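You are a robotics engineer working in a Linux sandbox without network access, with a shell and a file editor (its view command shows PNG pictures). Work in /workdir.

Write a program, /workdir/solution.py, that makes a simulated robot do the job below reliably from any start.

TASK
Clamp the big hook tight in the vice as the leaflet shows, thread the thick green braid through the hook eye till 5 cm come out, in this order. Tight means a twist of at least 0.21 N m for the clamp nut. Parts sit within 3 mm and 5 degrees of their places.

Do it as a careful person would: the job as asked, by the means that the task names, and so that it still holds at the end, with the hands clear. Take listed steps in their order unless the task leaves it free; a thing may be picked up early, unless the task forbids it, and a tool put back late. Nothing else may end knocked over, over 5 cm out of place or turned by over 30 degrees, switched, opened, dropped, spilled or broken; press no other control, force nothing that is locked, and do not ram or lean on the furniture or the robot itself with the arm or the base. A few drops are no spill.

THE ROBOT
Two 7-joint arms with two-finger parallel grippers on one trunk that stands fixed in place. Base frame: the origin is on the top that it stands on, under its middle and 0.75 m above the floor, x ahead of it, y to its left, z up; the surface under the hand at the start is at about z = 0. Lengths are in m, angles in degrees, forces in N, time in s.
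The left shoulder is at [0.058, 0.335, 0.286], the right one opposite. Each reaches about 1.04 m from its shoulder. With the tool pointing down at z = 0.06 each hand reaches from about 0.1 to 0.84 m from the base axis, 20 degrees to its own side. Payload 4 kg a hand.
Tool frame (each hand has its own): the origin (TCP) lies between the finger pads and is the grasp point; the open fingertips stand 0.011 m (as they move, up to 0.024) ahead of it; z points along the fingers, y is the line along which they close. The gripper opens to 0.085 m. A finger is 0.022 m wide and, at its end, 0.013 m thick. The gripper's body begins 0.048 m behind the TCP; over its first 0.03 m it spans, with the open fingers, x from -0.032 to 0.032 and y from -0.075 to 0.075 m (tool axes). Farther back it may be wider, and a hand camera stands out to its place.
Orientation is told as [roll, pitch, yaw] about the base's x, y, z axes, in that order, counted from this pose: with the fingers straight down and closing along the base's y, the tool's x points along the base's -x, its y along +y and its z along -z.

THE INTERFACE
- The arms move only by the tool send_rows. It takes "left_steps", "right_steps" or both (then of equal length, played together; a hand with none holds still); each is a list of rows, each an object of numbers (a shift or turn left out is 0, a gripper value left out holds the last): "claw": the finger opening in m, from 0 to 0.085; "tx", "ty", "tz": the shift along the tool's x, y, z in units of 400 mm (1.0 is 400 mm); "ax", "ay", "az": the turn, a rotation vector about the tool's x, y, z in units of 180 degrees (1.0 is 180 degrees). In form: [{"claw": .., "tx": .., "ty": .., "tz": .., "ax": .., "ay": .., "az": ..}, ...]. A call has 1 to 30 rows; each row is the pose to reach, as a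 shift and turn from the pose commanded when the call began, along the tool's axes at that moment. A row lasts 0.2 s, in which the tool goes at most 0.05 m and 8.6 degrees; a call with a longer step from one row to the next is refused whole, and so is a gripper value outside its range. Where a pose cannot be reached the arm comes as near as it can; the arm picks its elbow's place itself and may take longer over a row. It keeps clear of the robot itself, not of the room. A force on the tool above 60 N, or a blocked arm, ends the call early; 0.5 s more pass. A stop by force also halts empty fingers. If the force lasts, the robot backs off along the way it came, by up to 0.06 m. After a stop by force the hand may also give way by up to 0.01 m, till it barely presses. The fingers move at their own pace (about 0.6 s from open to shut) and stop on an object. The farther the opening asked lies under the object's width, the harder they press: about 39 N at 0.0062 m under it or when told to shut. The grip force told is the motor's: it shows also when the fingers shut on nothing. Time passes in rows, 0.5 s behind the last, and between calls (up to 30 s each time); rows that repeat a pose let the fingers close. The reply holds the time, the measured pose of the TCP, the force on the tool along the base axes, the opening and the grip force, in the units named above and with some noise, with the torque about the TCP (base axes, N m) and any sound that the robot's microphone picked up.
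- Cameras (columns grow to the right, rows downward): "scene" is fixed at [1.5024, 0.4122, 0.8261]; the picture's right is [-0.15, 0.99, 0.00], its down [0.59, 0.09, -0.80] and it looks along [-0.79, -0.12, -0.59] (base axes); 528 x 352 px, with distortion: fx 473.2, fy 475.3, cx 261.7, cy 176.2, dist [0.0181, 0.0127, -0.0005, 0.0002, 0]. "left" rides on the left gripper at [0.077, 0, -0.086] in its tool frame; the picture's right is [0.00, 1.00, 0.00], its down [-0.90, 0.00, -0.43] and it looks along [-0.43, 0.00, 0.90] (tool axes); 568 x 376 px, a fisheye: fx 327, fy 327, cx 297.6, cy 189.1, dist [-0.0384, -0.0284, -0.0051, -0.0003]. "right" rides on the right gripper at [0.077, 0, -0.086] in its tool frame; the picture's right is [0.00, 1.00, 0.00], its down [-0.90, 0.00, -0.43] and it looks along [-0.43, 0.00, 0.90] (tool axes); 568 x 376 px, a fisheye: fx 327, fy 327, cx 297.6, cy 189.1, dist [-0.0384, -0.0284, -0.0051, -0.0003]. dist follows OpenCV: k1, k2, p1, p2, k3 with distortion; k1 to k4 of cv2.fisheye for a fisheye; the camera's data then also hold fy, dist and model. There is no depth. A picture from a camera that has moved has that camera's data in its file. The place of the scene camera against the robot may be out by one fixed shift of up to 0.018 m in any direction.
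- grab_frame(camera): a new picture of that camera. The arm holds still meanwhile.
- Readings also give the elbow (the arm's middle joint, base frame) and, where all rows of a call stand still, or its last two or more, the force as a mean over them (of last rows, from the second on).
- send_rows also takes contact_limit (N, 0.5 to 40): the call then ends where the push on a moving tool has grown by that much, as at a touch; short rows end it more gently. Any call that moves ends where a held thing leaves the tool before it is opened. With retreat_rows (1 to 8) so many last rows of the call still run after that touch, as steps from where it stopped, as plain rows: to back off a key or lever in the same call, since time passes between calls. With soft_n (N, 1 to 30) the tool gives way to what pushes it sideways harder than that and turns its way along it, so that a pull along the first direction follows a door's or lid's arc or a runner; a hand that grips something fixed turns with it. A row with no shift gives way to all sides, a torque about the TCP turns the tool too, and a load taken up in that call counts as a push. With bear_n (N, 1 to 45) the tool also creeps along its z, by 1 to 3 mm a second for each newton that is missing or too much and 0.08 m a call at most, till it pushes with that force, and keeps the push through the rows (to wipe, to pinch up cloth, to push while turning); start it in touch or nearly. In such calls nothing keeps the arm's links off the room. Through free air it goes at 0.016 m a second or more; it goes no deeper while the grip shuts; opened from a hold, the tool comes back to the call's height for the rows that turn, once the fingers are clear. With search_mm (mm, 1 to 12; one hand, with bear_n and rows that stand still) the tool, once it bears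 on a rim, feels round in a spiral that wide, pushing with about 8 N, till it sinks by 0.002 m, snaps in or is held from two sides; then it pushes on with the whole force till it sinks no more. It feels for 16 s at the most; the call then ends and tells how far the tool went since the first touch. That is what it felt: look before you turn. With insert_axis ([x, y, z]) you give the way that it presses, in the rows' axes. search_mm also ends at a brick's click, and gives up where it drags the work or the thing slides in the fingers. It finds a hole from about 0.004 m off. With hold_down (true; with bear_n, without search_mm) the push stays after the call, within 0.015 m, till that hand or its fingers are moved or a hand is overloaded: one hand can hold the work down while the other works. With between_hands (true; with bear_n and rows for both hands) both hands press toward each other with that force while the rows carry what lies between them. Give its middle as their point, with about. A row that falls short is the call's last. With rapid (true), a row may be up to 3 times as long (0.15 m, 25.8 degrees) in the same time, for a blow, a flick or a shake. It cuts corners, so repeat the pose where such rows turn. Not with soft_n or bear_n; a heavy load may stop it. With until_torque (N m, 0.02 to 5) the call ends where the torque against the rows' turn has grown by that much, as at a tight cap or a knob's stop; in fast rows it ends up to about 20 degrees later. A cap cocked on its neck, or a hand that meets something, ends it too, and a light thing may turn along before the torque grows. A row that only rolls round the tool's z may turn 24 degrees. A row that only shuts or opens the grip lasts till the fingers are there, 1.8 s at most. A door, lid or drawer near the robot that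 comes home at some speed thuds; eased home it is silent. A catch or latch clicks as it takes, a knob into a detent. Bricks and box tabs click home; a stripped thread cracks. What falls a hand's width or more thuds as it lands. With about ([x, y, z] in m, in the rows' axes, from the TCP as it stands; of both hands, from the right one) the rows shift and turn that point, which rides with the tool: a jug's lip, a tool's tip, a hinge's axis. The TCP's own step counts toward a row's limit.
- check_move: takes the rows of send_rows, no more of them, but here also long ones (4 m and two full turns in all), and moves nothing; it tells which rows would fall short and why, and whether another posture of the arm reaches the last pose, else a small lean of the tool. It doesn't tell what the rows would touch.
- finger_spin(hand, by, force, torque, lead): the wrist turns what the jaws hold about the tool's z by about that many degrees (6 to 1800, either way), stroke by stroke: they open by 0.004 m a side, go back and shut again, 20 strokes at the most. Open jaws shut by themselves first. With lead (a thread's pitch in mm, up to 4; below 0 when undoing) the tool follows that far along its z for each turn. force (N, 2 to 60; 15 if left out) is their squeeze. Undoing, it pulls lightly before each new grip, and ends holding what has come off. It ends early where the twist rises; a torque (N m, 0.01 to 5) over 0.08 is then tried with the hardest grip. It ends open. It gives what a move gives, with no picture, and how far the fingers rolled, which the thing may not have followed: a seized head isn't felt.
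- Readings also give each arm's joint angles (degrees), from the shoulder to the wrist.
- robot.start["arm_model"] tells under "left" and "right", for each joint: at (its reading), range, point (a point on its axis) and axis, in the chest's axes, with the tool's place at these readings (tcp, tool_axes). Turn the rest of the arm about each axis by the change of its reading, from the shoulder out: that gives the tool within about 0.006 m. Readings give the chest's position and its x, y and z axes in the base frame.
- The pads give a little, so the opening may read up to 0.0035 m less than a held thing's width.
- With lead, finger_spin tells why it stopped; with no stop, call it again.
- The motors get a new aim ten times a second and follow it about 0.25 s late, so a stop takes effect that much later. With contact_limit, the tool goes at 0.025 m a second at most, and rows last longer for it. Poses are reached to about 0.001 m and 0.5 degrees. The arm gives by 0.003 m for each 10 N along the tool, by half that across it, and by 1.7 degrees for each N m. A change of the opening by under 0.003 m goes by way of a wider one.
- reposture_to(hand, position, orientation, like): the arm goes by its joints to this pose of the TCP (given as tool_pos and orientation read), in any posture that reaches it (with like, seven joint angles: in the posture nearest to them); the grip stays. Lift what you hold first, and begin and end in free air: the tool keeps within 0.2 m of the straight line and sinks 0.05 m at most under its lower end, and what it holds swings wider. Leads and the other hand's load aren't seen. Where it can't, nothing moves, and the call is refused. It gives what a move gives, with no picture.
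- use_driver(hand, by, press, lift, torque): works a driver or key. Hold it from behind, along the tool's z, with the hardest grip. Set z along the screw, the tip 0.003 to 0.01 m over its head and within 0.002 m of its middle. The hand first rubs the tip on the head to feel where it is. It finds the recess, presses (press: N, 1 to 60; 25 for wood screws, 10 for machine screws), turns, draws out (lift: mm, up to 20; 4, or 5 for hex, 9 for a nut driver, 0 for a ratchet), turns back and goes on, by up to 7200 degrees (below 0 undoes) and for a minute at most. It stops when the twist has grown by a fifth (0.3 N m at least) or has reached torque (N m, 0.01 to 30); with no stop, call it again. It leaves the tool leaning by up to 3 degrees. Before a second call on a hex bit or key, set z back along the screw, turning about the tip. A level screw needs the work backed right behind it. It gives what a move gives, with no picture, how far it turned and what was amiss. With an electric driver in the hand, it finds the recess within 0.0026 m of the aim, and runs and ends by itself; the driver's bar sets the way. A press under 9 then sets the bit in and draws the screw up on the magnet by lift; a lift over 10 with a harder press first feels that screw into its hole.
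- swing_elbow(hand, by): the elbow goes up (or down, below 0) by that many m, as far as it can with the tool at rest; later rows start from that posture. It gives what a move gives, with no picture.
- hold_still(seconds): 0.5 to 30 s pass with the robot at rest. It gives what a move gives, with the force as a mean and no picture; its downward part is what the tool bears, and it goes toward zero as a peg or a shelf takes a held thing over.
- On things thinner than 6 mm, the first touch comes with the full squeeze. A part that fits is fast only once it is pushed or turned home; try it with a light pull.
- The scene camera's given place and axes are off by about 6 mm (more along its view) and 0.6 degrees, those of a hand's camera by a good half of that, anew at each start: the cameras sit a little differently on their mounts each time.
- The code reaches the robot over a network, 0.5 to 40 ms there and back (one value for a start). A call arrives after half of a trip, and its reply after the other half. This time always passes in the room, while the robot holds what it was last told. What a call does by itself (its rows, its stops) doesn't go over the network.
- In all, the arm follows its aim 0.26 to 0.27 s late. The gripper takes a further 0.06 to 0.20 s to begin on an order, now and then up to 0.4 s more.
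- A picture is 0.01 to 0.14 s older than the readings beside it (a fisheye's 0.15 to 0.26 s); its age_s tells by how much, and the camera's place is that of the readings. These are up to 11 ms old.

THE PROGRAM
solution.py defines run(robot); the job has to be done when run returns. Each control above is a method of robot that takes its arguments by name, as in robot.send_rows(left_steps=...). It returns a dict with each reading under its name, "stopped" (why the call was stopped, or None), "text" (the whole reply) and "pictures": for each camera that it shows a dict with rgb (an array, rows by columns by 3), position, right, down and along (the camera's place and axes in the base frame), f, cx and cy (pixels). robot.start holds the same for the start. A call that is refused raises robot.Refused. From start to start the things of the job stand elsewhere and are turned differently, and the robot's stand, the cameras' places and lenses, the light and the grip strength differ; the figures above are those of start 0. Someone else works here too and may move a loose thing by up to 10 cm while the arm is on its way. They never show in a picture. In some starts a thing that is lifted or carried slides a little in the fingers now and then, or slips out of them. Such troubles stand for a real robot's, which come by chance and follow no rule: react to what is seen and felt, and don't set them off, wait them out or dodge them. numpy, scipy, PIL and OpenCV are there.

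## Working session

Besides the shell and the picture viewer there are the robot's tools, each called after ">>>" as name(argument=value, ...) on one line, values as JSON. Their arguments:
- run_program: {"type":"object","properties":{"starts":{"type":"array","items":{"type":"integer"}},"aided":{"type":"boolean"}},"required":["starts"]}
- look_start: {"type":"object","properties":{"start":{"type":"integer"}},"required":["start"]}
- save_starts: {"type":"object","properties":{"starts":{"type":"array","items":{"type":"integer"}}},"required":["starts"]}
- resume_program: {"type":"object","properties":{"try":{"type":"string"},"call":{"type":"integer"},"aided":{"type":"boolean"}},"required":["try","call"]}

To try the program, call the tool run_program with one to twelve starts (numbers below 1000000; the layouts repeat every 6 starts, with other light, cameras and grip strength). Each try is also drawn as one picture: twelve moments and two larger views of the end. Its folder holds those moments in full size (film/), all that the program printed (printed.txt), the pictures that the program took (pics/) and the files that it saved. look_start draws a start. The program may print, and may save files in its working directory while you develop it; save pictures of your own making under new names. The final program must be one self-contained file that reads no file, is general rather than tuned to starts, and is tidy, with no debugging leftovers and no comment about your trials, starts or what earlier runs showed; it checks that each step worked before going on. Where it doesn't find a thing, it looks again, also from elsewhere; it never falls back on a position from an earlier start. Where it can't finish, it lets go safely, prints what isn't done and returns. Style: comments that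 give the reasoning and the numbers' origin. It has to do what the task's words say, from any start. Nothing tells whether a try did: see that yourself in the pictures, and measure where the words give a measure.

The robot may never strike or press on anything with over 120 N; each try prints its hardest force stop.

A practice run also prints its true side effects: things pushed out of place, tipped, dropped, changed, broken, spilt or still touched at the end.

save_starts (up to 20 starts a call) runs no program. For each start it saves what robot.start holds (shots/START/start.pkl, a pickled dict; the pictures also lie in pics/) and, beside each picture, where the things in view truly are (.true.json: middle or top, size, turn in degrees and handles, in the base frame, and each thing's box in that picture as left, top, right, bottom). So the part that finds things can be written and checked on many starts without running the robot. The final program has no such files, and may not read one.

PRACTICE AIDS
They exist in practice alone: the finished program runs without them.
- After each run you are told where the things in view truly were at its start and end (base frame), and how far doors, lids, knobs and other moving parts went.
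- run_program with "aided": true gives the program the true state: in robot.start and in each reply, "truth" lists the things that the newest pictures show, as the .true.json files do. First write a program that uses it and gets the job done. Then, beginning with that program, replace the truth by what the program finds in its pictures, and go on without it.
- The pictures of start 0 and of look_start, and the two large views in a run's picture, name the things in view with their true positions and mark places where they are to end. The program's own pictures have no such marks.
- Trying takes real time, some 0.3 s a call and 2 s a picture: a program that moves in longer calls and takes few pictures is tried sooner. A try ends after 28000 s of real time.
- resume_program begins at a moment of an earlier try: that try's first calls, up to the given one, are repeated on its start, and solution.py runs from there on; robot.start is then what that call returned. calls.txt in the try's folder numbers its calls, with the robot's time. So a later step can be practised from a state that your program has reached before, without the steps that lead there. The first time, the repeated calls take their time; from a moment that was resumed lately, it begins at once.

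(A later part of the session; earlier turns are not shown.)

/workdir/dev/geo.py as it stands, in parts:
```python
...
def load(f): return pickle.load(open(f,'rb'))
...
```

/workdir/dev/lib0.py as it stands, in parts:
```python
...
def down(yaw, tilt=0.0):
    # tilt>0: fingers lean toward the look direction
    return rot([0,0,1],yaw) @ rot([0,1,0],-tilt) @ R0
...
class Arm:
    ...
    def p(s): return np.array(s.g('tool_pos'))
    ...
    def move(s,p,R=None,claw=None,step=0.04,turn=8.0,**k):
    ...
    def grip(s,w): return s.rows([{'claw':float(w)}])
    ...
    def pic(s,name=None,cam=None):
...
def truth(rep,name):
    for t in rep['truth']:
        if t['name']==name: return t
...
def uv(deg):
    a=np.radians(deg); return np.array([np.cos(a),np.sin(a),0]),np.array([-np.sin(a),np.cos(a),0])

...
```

```bash
cd /workdir; ls; ls dev runs; cat dev/lib0.py; cat dev/geo.py; cat dev/mont.py
```

```text
dev
pics
runs
shots
solution.py
start0
v
dev:
cal0.pkl
e1.py
e2.py
e3.py
e4.py
e5.py
e6.py
geo.py
lib0.py
mont.py
obs.pkl
t1.py
t2.py
t3.py

runs:
002_start0
003_start0
004_start0
005_start0
006_start0
007_start0
008_start0
008_start1
008_start2
008_start3
008_start4
008_start5
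import numpy as np, cv2, pickle, time
from scipy.spatial.transform import Rotation as Rot
R0 = np.diag([-1.0, 1.0, -1.0])
def rot(axis, deg):
    axis=np.asarray(axis,float)
    return Rot.from_rotvec(axis/np.linalg.norm(axis)*np.radians(deg)).as_matrix()
def from_rpy(rpy): return Rot.from_euler('xyz', rpy, degrees=True).as_matrix() @ R0
def to_rpy(R): return Rot.from_matrix(R @ R0.T).as_euler('xyz', degrees=True)
def down(yaw, tilt=0.0):
    # tilt>0: fingers lean toward the look direction
    return rot([0,0,1],yaw) @ rot([0,1,0],-tilt) @ R0
CAM=np.array([0.077,0,-0.086]); ALONG=np.array([-0.43,0,0.903])
def view_pose(target,yaw,dist,tilt=0.0):
    R=down(yaw,tilt)
    return np.asarray(target)-R@(CAM+ALONG*dist), R
class Arm:
    def __init__(s, robot, side, st):
        s.r=robot; s.side=side; s.st=st
        s.model=robot.start.get('arm_model',{}).get(side)
    def g(s,k): return s.st['last'][s.side+'_'+k]
    @property
    def p(s): return np.array(s.g('tool_pos'))
    @property
    def R(s): return from_rpy(s.g('orientation'))
    @property
    def q(s): return np.array(s.g('joint angles'))
    def note(s,rep,tag=''):
        s.st['last']=rep
        print(tag,s.side,'t',rep['clock'],'p',s.g('tool_pos'),'o',s.g('orientation'),'F',s.g('contact_force'),'T',s.g('wrist_torque'),'w',s.g('width'),s.g('grasp_force'),'q',s.g('joint angles'),'stop',rep['stopped'],list(rep.get('pictures',{})))
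        return rep
    def rows(s,rows,**k):
        return s.note(s.r.send_rows(**{s.side+'_steps':rows},**k),'rows')
    def move(s,p,R=None,claw=None,step=0.04,turn=8.0,**k):
        R0_=s.R; R=R0_ if R is None else R
        d=R0_.T@(np.asarray(p)-s.p); w=Rot.from_matrix(R0_.T@R).as_rotvec()
        n=int(max(1,np.ceil(np.linalg.norm(d)/step),np.ceil(np.degrees(np.linalg.norm(w))/turn)))
        if n>30:
            f=28/n
            s.move(s.p+R0_@d*f,R0_@Rot.from_rotvec(w*f).as_matrix(),claw,step,turn,**k)
            return s.move(p,R,claw,step,turn,**k)
        rows=[]
        for i in range(1,n+1):
            a=d*i/n/0.4; b=w*i/n/np.pi
            r=dict(tx=a[0],ty=a[1],tz=a[2],ax=b[0],ay=b[1],az=b[2])
            if claw is not None: r['claw']=claw
            rows.append({k_:float(v) for k_,v in r.items()})
        return s.rows(rows,**k)
    def grip(s,w): return s.rows([{'claw':float(w)}])
    def repo(s,p,R,like=None):
        k={} if like is None else {'like':[float(x) for x in like]}
        return s.note(s.r.reposture_to(hand=s.side,position=[float(x) for x in p],orientation=[float(x) for x in to_rpy(R)],**k),'repo')
    def pic(s,name=None,cam=None):
        cam=cam or s.side
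        s.note(s.r.hold_still(seconds=0.6),'still')
        rep=s.r.grab_frame(camera=cam)
        pic=dict(rep['pictures'][cam]); 
        src=rep if s.side+'_tool_pos' in rep else s.st['last']
        pic['p']=np.array(src[s.side+'_tool_pos']); pic['R']=from_rpy(src[s.side+'_orientation']); pic['width']=src[s.side+'_width']
        pic['truth']=rep.get('truth')
        if name: pickle.dump(pic,open(name+'.pkl','wb'))
        return pic
def truth(rep,name):
    for t in rep['truth']:
        if t['name']==name: return t
def _fine(s,p,R,tol=0.0004,n=4):
    for i in range(n):
        e=np.asarray(p)-s.p; w=Rot.from_matrix(s.R.T@R).as_rotvec()
        if np.linalg.norm(e)<tol and np.degrees(np.linalg.norm(w))<0.35: break
        d=s.R.T@e/0.4; w=w/np.pi
        s.rows([dict(zip(('tx','ty','tz','ax','ay','az'),[float(x) for x in np.r_[d,w]]))]*3)
Arm.fine=_fine
Z=np.array([0,0,1.])
def uv(deg):
    a=np.radians(deg); return np.array([np.cos(a),np.sin(a),0]),np.array([-np.sin(a),np.cos(a),0])

MODEL={'left': {'at': [-16.54, 26.02, 25.23, 83.01, -11.27, 73.4, -137.25], 'range': [[-175.0, 175.0], [-126.0, 126.0], [-175.0, 175.0], [2.0, 145.0], [-175.0, 175.0], [-117.0, 117.0], [-175.0, 175.0]], 'point': [[0.06, 0.33, -0.1283], [0.0585, 0.3352, 0.0], [0.1451, 0.3675, 0.1891], [0.2376, 0.389, 0.377], [0.3883, 0.5197, 0.3165], [0.4631, 0.5885, 0.2863], [0.4634, 0.5884, 0.1189]], 'axis': [[0.0, 0.0, -1.0], [-0.2846, 0.9586, 0.0], [0.4205, 0.1248, 0.8987], [-0.6247, 0.7581, 0.187], [0.7042, 0.6505, -0.2845], [-0.6786, 0.7345, -0.0004], [0.0012, 0.0006, -1.0]], 'slides': [False, False, False, False, False, False, False], 'tcp': [0.4635, 0.5885, -0.0232], 'tool_axes': [[-1.0, 0.0003, -0.0011], [0.0003, 1.0, 0.0006], [0.0012, 0.0006, -1.0]]}, 'right': {'at': [49.54, 25.43, 1.1, 82.66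, -0.5, 71.91, 131.61], 'range': [[-175.0, 175.0], [-126.0, 126.0], [-175.0, 175.0], [2.0, 145.0], [-175.0, 175.0], [-117.0, 117.0], [-175.0, 175.0]], 'point': [[0.06, -0.33, -0.1283], [0.0641, -0.3335, 0.0], [0.1276, -0.2689, 0.19], [0.1814, -0.196, 0.38], [0.3082, -0.0436, 0.3153], [0.375, 0.0318, 0.2824], [0.3748, 0.032, 0.1149]], 'axis': [[0.0, 0.0, 1.0], [-0.7608, 0.649, 0.0], [-0.2786, -0.3267, -0.9031], [-0.7494, 0.662, -0.0082], [-0.6313, -0.7108, 0.3103], [-0.7477, 0.6641, 0.0], [-0.0002, -0.0002, 1.0]], 'slides': [False, False, False, False, False, False, False], 'tcp': [0.3749, 0.032, -0.0271], 'tool_axes': [[-1.0, 0.0001, -0.0002], [0.0001, 1.0, 0.0002], [0.0002, 0.0002, -1.0]]}}
def fk(m,q):
    R=np.eye(3); t=np.zeros(3); A=[];P=[]
    for a,p,d in zip(np.array(m['axis']),np.array(m['point']),np.asarray(q)-m['at']):
        A.append(R@a); P.append(R@p+t)
        r=rot(a,d); t=R@(p-r@p)+t; R=R@r
    p=R@m['tcp']+t; A=np.array(A)
    return p+[0,0,0.2859], R@np.array(m['tool_axes']).T, np.vstack([np.cross(A,p-np.array(P)).T,A.T])
def track(m,q,poses):
    q=np.array(q,float); worst=1e9; lim=np.array(m['range'])
    for p,R in poses:
        for _ in range(4):
            p1,R1,J=fk(m,q); e=np.r_[p-p1,Rot.from_matrix(R@R1.T).as_rotvec()]
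            q=q+np.degrees(J.T@np.linalg.solve(J@J.T+1e-4*np.eye(6),e))
        worst=min(worst,(q-lim[:,0]).min(),(lim[:,1]-q).min())
    return q,worst
def line(p0,Ra,p1,Rb,extra,step,turn):
    D=Ra.T@Rb; ax=np.cross([0,0,1.],D[:,2]); n=np.linalg.norm(ax)
    sw=ax/n*np.arctan2(n,D[2,2]) if n>1e-9 else np.zeros(3)
    T=Rot.from_rotvec(sw).as_matrix().T@D; tw=np.arctan2(T[1,0],T[0,0])+extra*2*np.pi
    n=int(max(1,np.ceil(np.linalg.norm(p1-p0)/step),np.ceil(np.degrees(np.hypot(np.linalg.norm(sw),tw))/turn)))
    return [(p0+(p1-p0)*f,Ra@Rot.from_rotvec(sw*f).as_matrix()@rot([0,0,1],np.degrees(tw*f))) for f in np.arange(1,n+1)/n]
def _move(s,p,R=None,claw=None,step=0.04,turn=8.0,**k):
    m=s.model or MODEL[s.side]; R=s.R if R is None else R; p=np.asarray(p,float)
    best=None
    for extra in (0,-1,1):
        ps=line(s.p,s.R,p,R,extra,step,turn); q,w=track(m,s.q,ps)
        if best is None or abs(q[6])<best[0]: best=(abs(q[6]),ps)
        if abs(q[6])<165: break
    ps=best[1]; pa,Ra=s.p,s.R
    for i in range(0,len(ps),20):
        rows=[]
        for pp,RR in ps[i:i+20]:
            a=Ra.T@(pp-pa)/0.4; b=Rot.from_matrix(Ra.T@RR).as_rotvec()/np.pi
            r=dict(zip(('tx','ty','tz','ax','ay','az'),[float(x) for x in np.r_[a,b]]))
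            if claw is not None: r['claw']=claw
            rows.append(r)
        rep=s.rows(rows,**k); pa,Ra=pp,RR
        if rep['stopped']: break
    return rep
Arm.move=_move

KEYS={0: [0.4639, 0.5884, 0.2626], 1: [0.4391, 0.4402, 0.3033], 2: [0.4666, 0.5335, 0.3527], 3: [0.4421, 0.4448, 0.3485], 4: [0.416, 0.4128, 0.2754], 5: [0.4033, 0.5349, 0.3222], 6: [0.4302, 0.4562, 0.3423], 7: [0.4882, 0.5438, 0.275], 8: [0.4345, 0.4525, 0.3198], 9: [0.4881, 0.4809, 0.2817], 10: [0.4405, 0.5384, 0.3416], 11: [0.433, 0.5995, 0.2809]}
def which(robot):
    return min(KEYS,key=lambda k:np.linalg.norm(np.array(KEYS[k])-robot.start['left_tool_pos']))
import numpy as np, cv2, pickle
from scipy.spatial.transform import Rotation as Rot
from scipy.optimize import least_squares
def load(f): return pickle.load(open(f,'rb'))
def campose(pic,cal=None):
    M=np.array([pic['right'],pic['down'],pic['along']]).T
    U,_,Vt=np.linalg.svd(M); M=U@Vt
    c=np.array(pic['position'],float)
    if cal is not None:
        c=c+M@cal[:3]; M=M@Rot.from_rotvec(cal[3:6]).as_matrix()
    return c,M
def project(pic,P,cal=None):
    c,M=campose(pic,cal); X=(np.asarray(P,float)-c)@M
    r=np.hypot(X[...,0],X[...,1]); th=np.arctan2(r,X[...,2]); k=pic['dist']
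    t2=th*th; td=th*(1+t2*(k[0]+t2*(k[1]+t2*(k[2]+t2*k[3]))))
    s=td/np.maximum(r,1e-12)
    return np.stack([pic['f']*s*X[...,0]+pic['cx'],pic['fy']*s*X[...,1]+pic['cy']],-1)
def camrays(pic,px):
    px=np.asarray(px,float); x=(px[...,0]-pic['cx'])/pic['f']; y=(px[...,1]-pic['cy'])/pic['fy']
    td=np.hypot(x,y); th=td.copy(); k=pic['dist']
    for _ in range(20):
        t2=th*th; th=td/(1+t2*(k[0]+t2*(k[1]+t2*(k[2]+t2*k[3]))))
    s=np.sin(th)/np.maximum(td,1e-12)
    return np.stack([x*s,y*s,np.cos(th)],-1)
def rays(pic,px,cal=None):
    c,M=campose(pic,cal); return c,camrays(pic,px)@M.T
def onplane(pic,px,z,cal=None):
    c,d=rays(pic,px,cal); return c+d*((z-c[2])/d[...,2])[...,None]
def ortho(pic,o,eu,ev,w,h,res,cal=None):
    # picture right = eu, up = ev, centre o
    a=(np.arange(w)-w/2)*res; b=(h/2-np.arange(h))*res
    P=np.asarray(o)+a[None,:,None]*np.asarray(eu)+b[:,None,None]*np.asarray(ev)
    px=project(pic,P,cal).astype(np.float32)
    return cv2.remap(pic['rgb'],px[...,0],px[...,1],cv2.INTER_CUBIC)
def grid(im,res,step=0.01):
    im=im.copy(); h,w=im.shape[:2]; ov=im.copy()
    n=int(w/2*res/step)
    for i in range(-n,n+1):
        x=int(round(w/2+i*step/res)); cv2.line(ov,(x,0),(x,h),(0,255,255),1); cv2.putText(im,str(int(round(i*step*1000))),(x+1,10),0,0.35,(255,255,0),1)
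    n=int(h/2*res/step)
    for i in range(-n,n+1):
        y=int(round(h/2-i*step/res)); cv2.line(ov,(0,y),(w,y),(0,255,255),1); cv2.putText(im,str(int(round(i*step*1000))),(0,y-1),0,0.35,(255,255,0),1)
    return cv2.addWeighted(im,0.75,ov,0.25,0)
def matches(pics,verbose=False):
    sift=cv2.SIFT_create(contrastThreshold=0.02,enable_precise_upscale=True)
    F=[]
    for p in pics:
        g=cv2.cvtColor(p['rgb'],cv2.COLOR_RGB2GRAY)
        k,d=sift.detectAndCompute(g,None); F.append((np.array([x.pt for x in k]),d,np.array([x.size for x in k])))
    out=[]
    for i in range(len(pics)):
        for j in range(i):
            m=cv2.BFMatcher().knnMatch(F[i][1],F[j][1],k=2)
            m=[a for a,b in m if a.distance<0.75*b.distance and F[i][2][a.queryIdx]<8]
            if not m: continue
            a=F[i][0][[x.queryIdx for x in m]]; b=F[j][0][[x.trainIdx for x in m]]
            out.append((i,j,a,b))
    return out
def epi(pics,M,cal):
    r=[];D=[]
    for i,j,a,b in M:
        c1,d1=rays(pics[i],a,cal); c2,d2=rays(pics[j],b,cal)
        n=np.cross(d1,d2); s=np.linalg.norm(n,axis=1); n/=s[:,None]
        t=c2-c1
        l1=np.einsum('ij,ij->i',np.cross(t,d2),n)/s; l2=np.einsum('ij,ij->i',np.cross(t,d1),n)/s
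        r.append(n@t/np.hypot(l1,l2)*327); D.append(np.stack([l1,l2,s],1))
    return np.concatenate(r),np.concatenate(D)
def calib(pics):
    M=matches(pics); cal=np.zeros(6)
    for thr,fs in ((12,2),(3,0.5),(1.0,0.3)):
        r,D=epi(pics,M,cal); ok=(np.abs(r)<thr)&(D[:,:2].min(1)>0.14)&(D[:,:2].max(1)<0.8)&(D[:,2]>0.1)
        s=least_squares(lambda c:np.r_[epi(pics,M,c)[0][ok],c[:3]/0.004*0.3,c[3:]/0.006*0.3],cal,loss='cauchy',f_scale=fs,x_scale=0.001)
        cal=s.x
    cov=np.linalg.inv(s.jac.T@s.jac)*0.3**2
    print(ok.sum(),len(ok),'med',np.median(np.abs(s.fun)),'cal mm',np.round(cal[:3]*1e3,2),'deg',np.round(np.degrees(cal[3:]),3),'sd',np.round(np.sqrt(np.diag(cov))*1e3,2))
    return cal
import sys,pickle,cv2,numpy as np,os
# usage: mont.py out scale cols files...
out,sc,cols=sys.argv[1],float(sys.argv[2]),int(sys.argv[3])
ims=[]
for f in sys.argv[4:]:
    crop=None
    if ':' in f: f,c=f.split(':'); crop=[int(x) for x in c.split(',')]
    im=pickle.load(open(f,'rb'))['rgb'][:,:,::-1] if f.endswith('.pkl') else cv2.imread(f)
    if crop: im=im[crop[1]:crop[3],crop[0]:crop[2]]
    im=cv2.resize(np.ascontiguousarray(im),None,fx=sc,fy=sc,interpolation=cv2.INTER_CUBIC if sc>=1 else cv2.INTER_AREA)
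    cv2.putText(im,os.path.basename(f),(4,14),0,0.5,(0,255,255),1)
    ims.append(im)
h=max(i.shape[0] for i in ims); w=max(i.shape[1] for i in ims)
ims=[cv2.copyMakeBorder(i,0,h-i.shape[0],0,w-i.shape[1],0) for i in ims]
while len(ims)%cols: ims.append(np.zeros_like(ims[0]))
cv2.imwrite(out,np.vstack([np.hstack(ims[i:i+cols]) for i in range(0,len(ims),cols)]))
```

```bash
cd /workdir; cat dev/e3.py dev/e4.py dev/e5.py dev/e6.py; ls -la runs/008_start0 runs/008_start5
```

```text
def run(robot):
    st={'last':robot.start}; L=Arm(robot,'left',st); Rr=Arm(robot,'right',st)
    T=lambda n:truth(robot.start,n)
    u,v=uv(45); stud=np.array([0.495,0.177,0])-0.0353*u
    Rr.move([0.4,-0.25,0.33],down(-60))
    hk=T('big hook'); hu,hv=uv(hk['yaw']); bend=np.array(hk['centre'])-0.0325*hu+0.0005*hv
    g=bend+0.062*hu-0.0193*hv; g[2]=0.023+0.024-0.008
    L.move([0.62,0.35,0.22],down(-160)); R=down(hk['yaw']-360)
    L.move(g+0.06*Z,R,claw=0.025); L.pic('h0')
    L.move(g,R,step=0.01); L.fine(g,R); L.pic('h1'); L.grip(0); L.pic('h2')
    L.move(g+0.12*Z,R,step=0.02); L.pic('h3')
    R=down(45-360); g=stud+0.062*u-0.0193*v+(0.077+0.016)*Z
    L.move(g+0.06*Z,R); L.pic('h4')
    L.move(g+0.015*Z,R,step=0.01); L.fine(g+0.015*Z,R); L.pic('h5')
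    L.move(g-0.004*Z,R,step=0.002,contact_limit=4); print(st['last']['text']); L.pic('h6')
    L.grip(0.02); L.move(g+0.07*Z,R,step=0.02); print(L.pic('h7')['truth'])
    # disc
    d=np.array(T('clamp disc')['centre']); R=down(-180)
    g=d.copy(); g[2]=0.009+0.0215+0.0015
    L.move(g+0.13*Z,R,claw=0.07); L.move(g+0.05*Z,R); L.pic('d0'); L.move(g,R,step=0.01); L.fine(g,R); L.grip(0); L.pic('d1')
    L.move(g+0.14*Z,R,step=0.02); L.pic('d2')
    g=stud+(0.106+0.023)*Z
    L.move(g+0.04*Z,R); L.pic('d3'); L.move(g+0.004*Z,R,step=0.01); L.fine(g+0.004*Z,R); L.pic('d4')
    L.move(g-0.032*Z,R,step=0.003,contact_limit=4); print(st['last']['text']); L.pic('d5')
    L.grip(0.065); L.move(g+0.05*Z,R,step=0.02); print(L.pic('d6')['truth'])
    # nut
    d=np.array(T('clamp nut')['centre']); R=down(-175,-8)
    g=d.copy(); g[2]=0.013; g-=R[:,2]*0.0235
    L.move(g+0.13*Z,R,claw=0.055); L.move(g+0.05*Z,R); L.pic('n0'); L.move(g,R,step=0.01); L.fine(g,R); L.grip(0); L.pic('n1')
    L.move(g+0.14*Z,R,step=0.02); L.pic('n2')
    g=stud+(0.106+0.004)*Z-R[:,2]*0.0235
    L.move(g+0.04*Z,R); L.pic('n3'); L.move(g+0.004*Z,R,step=0.01); L.fine(g+0.004*Z,R); L.pic('n4')
    L.move(g-0.02*Z,R,step=0.002,contact_limit=4); print(st['last']['text']); print(L.pic('n5')['truth'])
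    L.grip(0.05); print(L.pic('n6')['truth'])
    L.move(g+0.04*Z,down(-175),step=0.02); print(L.pic('n7')['truth'])
def run(robot):
    st={'last':robot.start}; L=Arm(robot,'left',st); Rr=Arm(robot,'right',st)
    L.note(robot.hold_still(seconds=0.5))
    u,v=uv(45); stud=np.array([0.495,0.177,0])-0.0353*u
    R=down(-135); g=stud+(0.100+0.0235+0.004)*Z
    L.move(g+0.02*Z,R); L.move(g,R,step=0.01); L.fine(g,R,n=2); L.pic('s0')
    for i in range(4):
        rep=L.note(robot.finger_spin(hand='left',by=1080,force=15,torque=0.3,lead=1.25),'spin'); print(rep['text']); print([k for k in rep if not k.startswith(('left','right'))])
        print([t for t in L.pic(f's{i+1}')['truth'] if 'nut' in t['name']])
        if rep['stopped']: break
def run(robot):
    st={'last':robot.start}; L=Arm(robot,'left',st); Rr=Arm(robot,'right',st)
    L.note(robot.hold_still(seconds=0.5))
    u,v=uv(45); E=np.array([0.5378,0.1932,0.078])
    L.move(L.p+0.06*Z,step=0.02)
    hu,hv=uv(40); tip=np.array([0.7493,0.4843,0.021])
    g=tip-0.033*hu; g[2]=0.016+0.024
    R=down(-140)
    L.move(g+0.14*Z,R,claw=0.02); L.move(g+0.04*Z,R); L.pic('b0'); L.move(g,R,step=0.01); L.pic('b1'); L.grip(0); L.pic('b2')
    L.move(g+0.10*Z,R,step=0.02); L.pic('b3')
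    R=down(-225)
    def tool(pad,R): return pad-R[:,2]*0.020
    L.move(tool(E+0.05*v+0.05*Z,R),R,step=0.025); L.pic('b4')
    RL=rot(v,20)@down(-225,15)
    L.move(tool(E+0.045*v,RL),RL,step=0.02); L.pic('b5')
    # right: tool x toward -v (camera low), leaning 45 toward -v, 20 toward -u
    RR=rot(v,-20)@down(-225,45)
    RR=rot(v,-20)@rot(u,45)@down(-225)
    print(RR)
    corner=np.array([-0.011,0,0.024])
    p=E-0.06*v-RR@corner
    Rr.move([0.55,-0.1,0.25],down(-180),claw=0.03); Rr.move(p-0.05*v+0.05*Z,RR); Rr.move(p,RR); Rr.pic('r0')
    d=Rr.R.T@(0.057*v)/0.4
    print(robot.check_move(right_steps=[dict(tx=d[0]*f,ty=d[1]*f,tz=d[2]*f) for f in (0.5,0.8,1)])['text'])
    Rr.move(p+0.035*v,RR); Rr.pic('r1'); L.pic('b6'); L.pic('sc',cam='scene')
def run(robot):
    st={'last':robot.start}; L=Arm(robot,'left',st); Rr=Arm(robot,'right',st)
    T=lambda n:truth(robot.start,n)
    k=which(robot)
    w,zt={0:(0.0015,0.016),1:(0.0005,0.016),2:(0.0,0.0115),3:(0.0015,0.0115),4:(0.0022,0.013),5:(0.001,0.013)}[k]
    hu,hv=uv(T('big hook')['yaw']); tip=np.array(max(T('thick green braid')['corners'],key=lambda c:c[0]))
    g=tip-0.033*hu; g[2]=zt+0.024
    R=down(T('big hook')['yaw']-180)
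    L.move(g+0.05*Z,R,claw=0.012); L.move(g,R,step=0.02); L.pic('b1'); L.grip(w); L.pic('b2')
    L.move(g+0.10*Z,R,step=0.025); print([t for t in L.pic('b3')['truth'] if 'braid' in t['name']], w,zt)
runs/008_start0:
total 3028
drwxr-xr-x  4 agent agent    4096 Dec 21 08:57 .
drwxr-xr-x 14 agent agent    4096 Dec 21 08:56 ..
-rw-r--r--  1 agent agent  643482 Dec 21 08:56 b1.pkl
-rw-r--r--  1 agent agent  643482 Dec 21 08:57 b2.pkl
-rw-r--r--  1 agent agent  643482 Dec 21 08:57 b3.pkl
-rw-r--r--  1 agent agent     190 Jan  1  1970 calls.txt
drwxr-xr-x  2 agent agent    4096 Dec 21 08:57 film
-rw-r--r--  1 agent agent 1121913 Jan  1  1970 film.png
drwxr-xr-x  2 agent agent    4096 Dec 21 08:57 pics
-rw-r--r--  1 agent agent    1449 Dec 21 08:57 printed.txt
-rw-r--r--  1 agent agent    8249 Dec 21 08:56 solution.py

runs/008_start5:
total 3108
drwxr-xr-x  4 agent agent    4096 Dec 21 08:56 .
drwxr-xr-x 14 agent agent    4096 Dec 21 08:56 ..
-rw-r--r--  1 agent agent  643482 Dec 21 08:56 b1.pkl
-rw-r--r--  1 agent agent  643482 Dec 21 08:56 b2.pkl
-rw-r--r--  1 agent agent  643482 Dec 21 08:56 b3.pkl
-rw-r--r--  1 agent agent     190 Jan  1  1970 calls.txt
drwxr-xr-x  2 agent agent    4096 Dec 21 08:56 film
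-rw-r--r--  1 agent agent 1201334 Jan  1  1970 film.png
drwxr-xr-x  2 agent agent    4096 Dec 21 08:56 pics
-rw-r--r--  1 agent agent    1431 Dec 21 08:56 printed.txt
-rw-r--r--  1 agent agent    8249 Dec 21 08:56 solution.py
```

```bash
cd /workdir; python dev/mont.py v/a.png 1.0 3 $(for s in 0 1 2 3 4 5; do for b in 1 2 3; do echo runs/008_start$s/b$b.pkl:100,120,500,376; done; done); ls -la --time-style=full-iso runs/008_start*/b*.pkl
```

```text
-rw-r--r-- 1 agent agent 643482 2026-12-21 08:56:55.824547508 +0000 runs/008_start0/b1.pkl
-rw-r--r-- 1 agent agent 643482 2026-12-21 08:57:04.553294740 +0000 runs/008_start0/b2.pkl
-rw-r--r-- 1 agent agent 643482 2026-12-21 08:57:17.172597211 +0000 runs/008_start0/b3.pkl
-rw-r--r-- 1 agent agent 643482 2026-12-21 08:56:22.694726528 +0000 runs/008_start1/b1.pkl
-rw-r--r-- 1 agent agent 643482 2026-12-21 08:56:28.655733140 +0000 runs/008_start1/b2.pkl
-rw-r--r-- 1 agent agent 643482 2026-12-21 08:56:36.734286805 +0000 runs/008_start1/b3.pkl
-rw-r--r-- 1 agent agent 643482 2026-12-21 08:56:23.703957888 +0000 runs/008_start2/b1.pkl
-rw-r--r-- 1 agent agent 643482 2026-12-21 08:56:30.019783174 +0000 runs/008_start2/b2.pkl
-rw-r--r-- 1 agent agent 643482 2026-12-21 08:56:37.502726692 +0000 runs/008_start2/b3.pkl
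-rw-r--r-- 1 agent agent 643482 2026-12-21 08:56:23.902269995 +0000 runs/008_start3/b1.pkl
-rw-r--r-- 1 agent agent 643482 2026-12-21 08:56:30.134999461 +0000 runs/008_start3/b2.pkl
-rw-r--r-- 1 agent agent 643482 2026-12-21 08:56:37.781035084 +0000 runs/008_start3/b3.pkl
-rw-r--r-- 1 agent agent 643482 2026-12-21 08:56:58.370726925 +0000 runs/008_start4/b1.pkl
-rw-r--r-- 1 agent agent 643482 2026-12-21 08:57:03.499599777 +0000 runs/008_start4/b2.pkl
-rw-r--r-- 1 agent agent 643482 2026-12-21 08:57:08.918335536 +0000 runs/008_start4/b3.pkl
-rw-r--r-- 1 agent agent 643482 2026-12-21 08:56:24.186726544 +0000 runs/008_start5/b1.pkl
-rw-r--r-- 1 agent agent 643482 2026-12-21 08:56:30.440477995 +0000 runs/008_start5/b2.pkl
-rw-r--r-- 1 agent agent 643482 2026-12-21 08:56:38.934322515 +0000 runs/008_start5/b3.pkl
```

View /workdir/v/a.png

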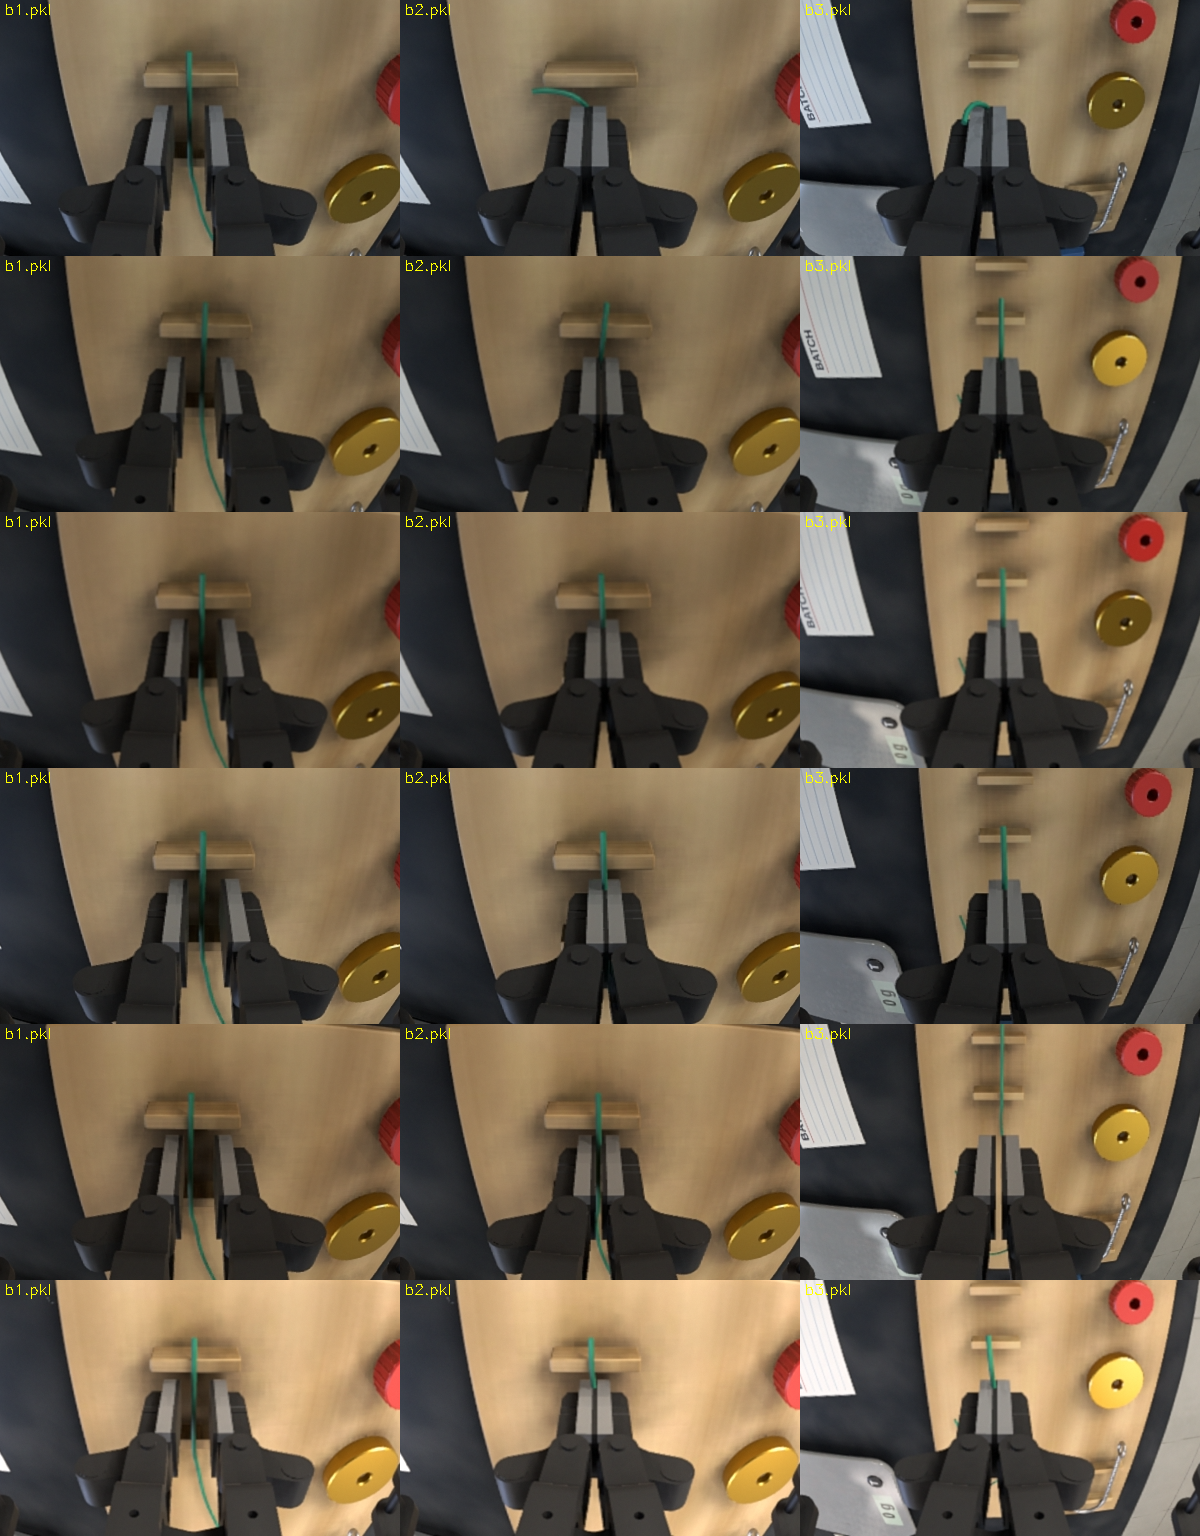

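View /workdir/start0/pics/000_scene.png

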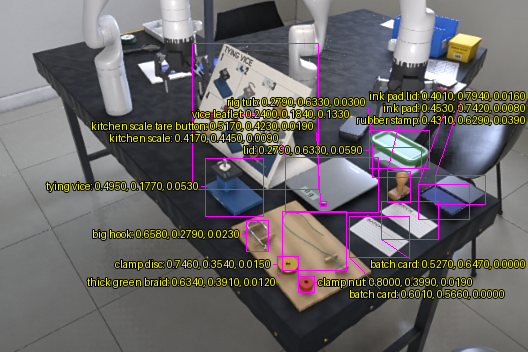

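```bash
cd /workdir; python - <<'E'
import json,glob
d=json.load(open(glob.glob('shots/0/**/*scene*.true.json',recursive=True)[0]))
for t in (d if isinstance(d,list) else d.get('things',d)): print(t)
E
cat runs/008_start0/printed.txt; cat runs/008_start5/printed.txt
```

```text
{'name': 'big hook', 'centre': [0.658, 0.279, 0.023], 'size': [0.107, 0.044, 0.018], 'yaw': 40.0, 'tilt': 0, 'foot_top_z': [0.014, 0.032], 'box': [246, 220, 268, 251]}
{'name': 'clamp disc', 'centre': [0.746, 0.354, 0.015], 'size': [0.048, 0.048, 0.012], 'yaw': 40.0, 'tilt': 0, 'foot_top_z': [0.009, 0.021], 'box': [277, 256, 298, 275]}
{'name': 'clamp nut', 'centre': [0.8, 0.399, 0.019], 'size': [0.032, 0.032, 0.019], 'yaw': 40.0, 'tilt': 0, 'foot_top_z': [0.009, 0.028], 'box': [298, 276, 314, 292]}
{'name': 'thick green braid', 'centre': [0.634, 0.391, 0.012], 'corners': [[0.553, 0.347, 0.01], [0.579, 0.324, 0.01], [0.75, 0.484, 0.021], [0.75, 0.484, 0.021]], 'top_z': 0.022, 'box': [282, 211, 346, 270]}
{'name': 'hook eye', 'top': [0.705, 0.294, 0.023], 'size': [0.01, 0.01], 'yaw': 40.0}
{'name': 'rubber stamp', 'centre': [0.431, 0.629, 0.039], 'size': [0.062, 0.032, 0.078], 'yaw': 135.0, 'tilt': 0, 'foot_top_z': [0.0, 0.078], 'handles': [[0.431, 0.629, 0.061]], 'box': [387, 171, 410, 202]}
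{'name': 'vice leaflet', 'centre': [0.24, 0.184, 0.133], 'size': [0.42, 0.193, 0.265], 'yaw': 45.0, 'tilt': 0, 'foot_top_z': [0.0, 0.265], 'box': [192, 43, 318, 189]}
{'name': 'lid', 'centre': [0.279, 0.633, 0.059], 'size': [0.17, 0.098, 0.017], 'yaw': 45.0, 'tilt': 0, 'foot_top_z': [0.051, 0.068], 'box': [369, 130, 429, 168]}
{'name': 'batch card', 'centre': [0.527, 0.647, 0.0], 'size': [0.127, 0.076, 0.0], 'yaw': 45.0, 'tilt': 0, 'foot_top_z': [0.0, 0.0], 'box': [381, 201, 438, 239]}
{'name': 'tying vice', 'centre': [0.495, 0.177, 0.053], 'size': [0.15, 0.095, 0.106], 'yaw': 45.0, 'tilt': 0, 'foot_top_z': [0.0, 0.106], 'box': [205, 158, 263, 216]}
{'name': 'kitchen scale', 'centre': [0.417, 0.445, 0.009], 'size': [0.17, 0.22, 0.018], 'yaw': 45.0, 'tilt': 0, 'foot_top_z': [0.0, 0.018], 'box': [285, 157, 378, 212]}
{'name': 'batch card', 'centre': [0.601, 0.566, 0.0], 'size': [0.127, 0.076, 0.0], 'yaw': 49.0, 'tilt': 0, 'foot_top_z': [0.0, 0.0], 'box': [349, 216, 409, 257]}
{'name': 'ink pad', 'centre': [0.453, 0.742, 0.008], 'size': [0.11, 0.072, 0.016], 'yaw': 45.0, 'tilt': 0, 'foot_top_z': [0.0, 0.016], 'box': [418, 184, 469, 219]}
{'name': 'kitchen scale tare button', 'centre': [0.517, 0.423, 0.019], 'handles': [[0.517, 0.423, 0.021]], 'moves': 'slides', 'axis': [0.0, 0.0, -1.0], 'now': -0.0, 'shut_open': [0.0, 0.002], 'box': [320, 201, 326, 206]}
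{'name': 'rig tub', 'centre': [0.279, 0.633, 0.03], 'size': [0.162, 0.09, 0.061], 'yaw': 45.0, 'tilt': 0, 'foot_top_z': [0.0, 0.061], 'box': [372, 147, 421, 177]}
{'name': 'ink pad lid', 'centre': [0.401, 0.794, 0.016], 'handles': [[0.374, 0.822, 0.016]], 'moves': 'turns', 'axis': [-0.71, -0.71, 0.0], 'pivot': [0.427, 0.768, 0.017], 'now': 180.0, 'shut_open': [0.0, 180.0], 'box': [435, 175, 485, 204]}
rows left t 4.3 p [0.7246, 0.4624, 0.0883] o [-0.2, 0.0, -140.2] F [0.6, 0.3, -1.2] T [-0.02, 0.03, 0.0] w 0.0129 0.1 q [-13.9, 63.2, -8.4, 41.8, 8.0, 75.4, -31.8] stop None []
rows left t 5.4 p [0.7237, 0.4633, 0.0411] o [-0.1, 0.1, -140.0] F [0.7, -0.2, 0.3] T [-0.03, -0.01, 0.02] w 0.0129 0.1 q [-14.0, 65.8, -8.0, 44.9, 7.9, 69.7, -32.1] stop None []
still left t 6.6 p [0.7238, 0.4631, 0.0414] o [-0.1, 0.1, -140.0] F [-0.4, -0.4, 0.3] T [0.02, -0.01, 0.01] w 0.0129 0.0 q [-14.0, 65.8, -8.0, 44.9, 7.9, 69.7, -32.1] stop None []
rows left t 7.6 p [0.7238, 0.4631, 0.0413] o [0.3, -0.2, -140.0] F [-0.1, 0.1, 0.7] T [0.01, 0.0, 0.0] w 0.0002 36.5 q [-14.3, 65.8, -8.3, 44.9, 7.6, 69.7, -31.8] stop None []
still left t 8.7 p [0.7238, 0.4631, 0.0414] o [0.3, -0.2, -140.0] F [-0.1, 0.3, 0.4] T [-0.05, -0.01, -0.03] w 0.0002 36.5 q [-14.3, 65.8, -8.3, 44.9, 7.6, 69.7, -31.8] stop None []
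rows left t 10.1 p [0.7235, 0.463, 0.1419] o [-0.1, 0.1, -139.9] F [0.1, -0.4, 0.3] T [-0.02, 0.0, -0.01] w 0.0002 36.2 q [-13.6, 60.6, -7.8, 37.5, 6.9, 82.1, -31.3] stop None []
still left t 11.2 p [0.7237, 0.4628, 0.1416] o [0.0, 0.0, -140.0] F [0.2, -1.5, 0.6] T [-0.01, -0.05, 0.02] w 0.0002 36.3 q [-13.6, 60.7, -7.8, 37.4, 6.9, 82.2, -31.2] stop None []
[{'name': 'thick green braid', 'centre': [0.649, 0.41, 0.041], 'corners': [[0.567, 0.369, 0.01], [0.587, 0.348, 0.01], [0.734, 0.475, 0.126], [0.732, 0.479, 0.137]], 'top_z': 0.14}] 0.0015 0.016
rows left t 4.3 p [0.7331, 0.4521, 0.0866] o [-0.2, -0.2, -137.3] F [-0.4, 0.0, 0.0] T [-0.01, 0.01, -0.01] w 0.012 0.0 q [-10.1, 64.4, 0.8, 38.8, -0.7, 77.1, -32.1] stop None []
rows left t 5.4 p [0.7336, 0.452, 0.0363] o [0.1, 0.1, -136.6] F [-0.3, 0.6, -0.8] T [0.02, 0.03, -0.06] w 0.012 0.1 q [-10.1, 67.1, 1.0, 42.2, -1.0, 70.6, -32.6] stop None []
still left t 6.5 p [0.7333, 0.4521, 0.0361] o [0.1, 0.0, -136.6] F [0.3, 0.3, 0.1] T [0.01, -0.02, 0.0] w 0.012 0.1 q [-10.1, 67.0, 1.0, 42.4, -1.0, 70.6, -32.6] stop None []
rows left t 7.4 p [0.7333, 0.4521, 0.0361] o [0.1, 0.0, -136.6] F [-0.9, -0.3, 0.2] T [0.01, 0.01, -0.01] w 0.0 26.5 q [-10.1, 67.0, 1.0, 42.4, -1.0, 70.6, -32.6] stop None []
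still left t 8.5 p [0.7333, 0.4521, 0.0361] o [0.1, 0.0, -136.6] F [0.5, -0.2, -0.4] T [0.01, 0.02, -0.01] w 0.0 27.0 q [-10.1, 67.0, 1.0, 42.4, -1.0, 70.6, -32.6] stop None []
rows left t 10.1 p [0.7325, 0.4516, 0.1386] o [0.1, 0.1, -137.1] F [-0.6, -0.4, 0.1] T [0.01, -0.02, 0.03] w 0.0 26.8 q [-10.0, 61.6, 1.2, 35.4, -1.1, 82.9, -32.2] stop None []
still left t 11.2 p [0.7325, 0.4511, 0.1382] o [0.1, 0.1, -137.1] F [0.1, -0.5, -0.4] T [0.08, 0.03, 0.01] w 0.0 26.6 q [-10.0, 61.7, 1.2, 35.2, -1.1, 83.0, -32.2] stop None []
[{'name': 'thick green braid', 'centre': [0.662, 0.397, 0.041], 'corners': [[0.754, 0.474, 0.12], [0.582, 0.351, 0.01], [0.604, 0.332, 0.01], [0.754, 0.474, 0.12]], 'top_z': 0.123}] 0.001 0.013
```

```bash
cd /workdir; cat > dev/e7.py <<'E'
def run(robot):
    st={'last':robot.start}; L=Arm(robot,'left',st); Rr=Arm(robot,'right',st)
    L.note=lambda rep,tag='':(st.__setitem__('last',rep),rep)[1]
    T=lambda n:truth(robot.start,n)
    hu,hv=uv(T('big hook')['yaw']); tip=np.array(max(T('thick green braid')['corners'],key=lambda c:c[0]))
    R=down(T('big hook')['yaw']-180)
    for i,(s,zt) in enumerate([(0.033,0.0115),(0.030,0.0115),(0.027,0.0115),(0.036,0.0115),(0.0315,0.0115),(0.0285,0.0115),(0.0345,0.0115),(0.030,0.016),(0.027,0.016),(0.036,0.016),(0.033,0.016)]):
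        g=tip-s*hu; g[2]=zt+0.024
        if i==0: L.move(g+0.05*Z,R,claw=0.012)
        L.move(g,R,step=0.02); L.fine(g,R,n=1); L.grip(0); p=L.pic('g%02d'%i)
        print(i,s,zt,L.g('width'),L.g('grasp_force'),np.round((tip-L.p)@hu,4),[t['corners'] for t in p['truth'] if 'braid' in t['name']])
        L.grip(0.012)
E
cat dev/lib0.py dev/e7.py > solution.py
```

```text
(no output)
```

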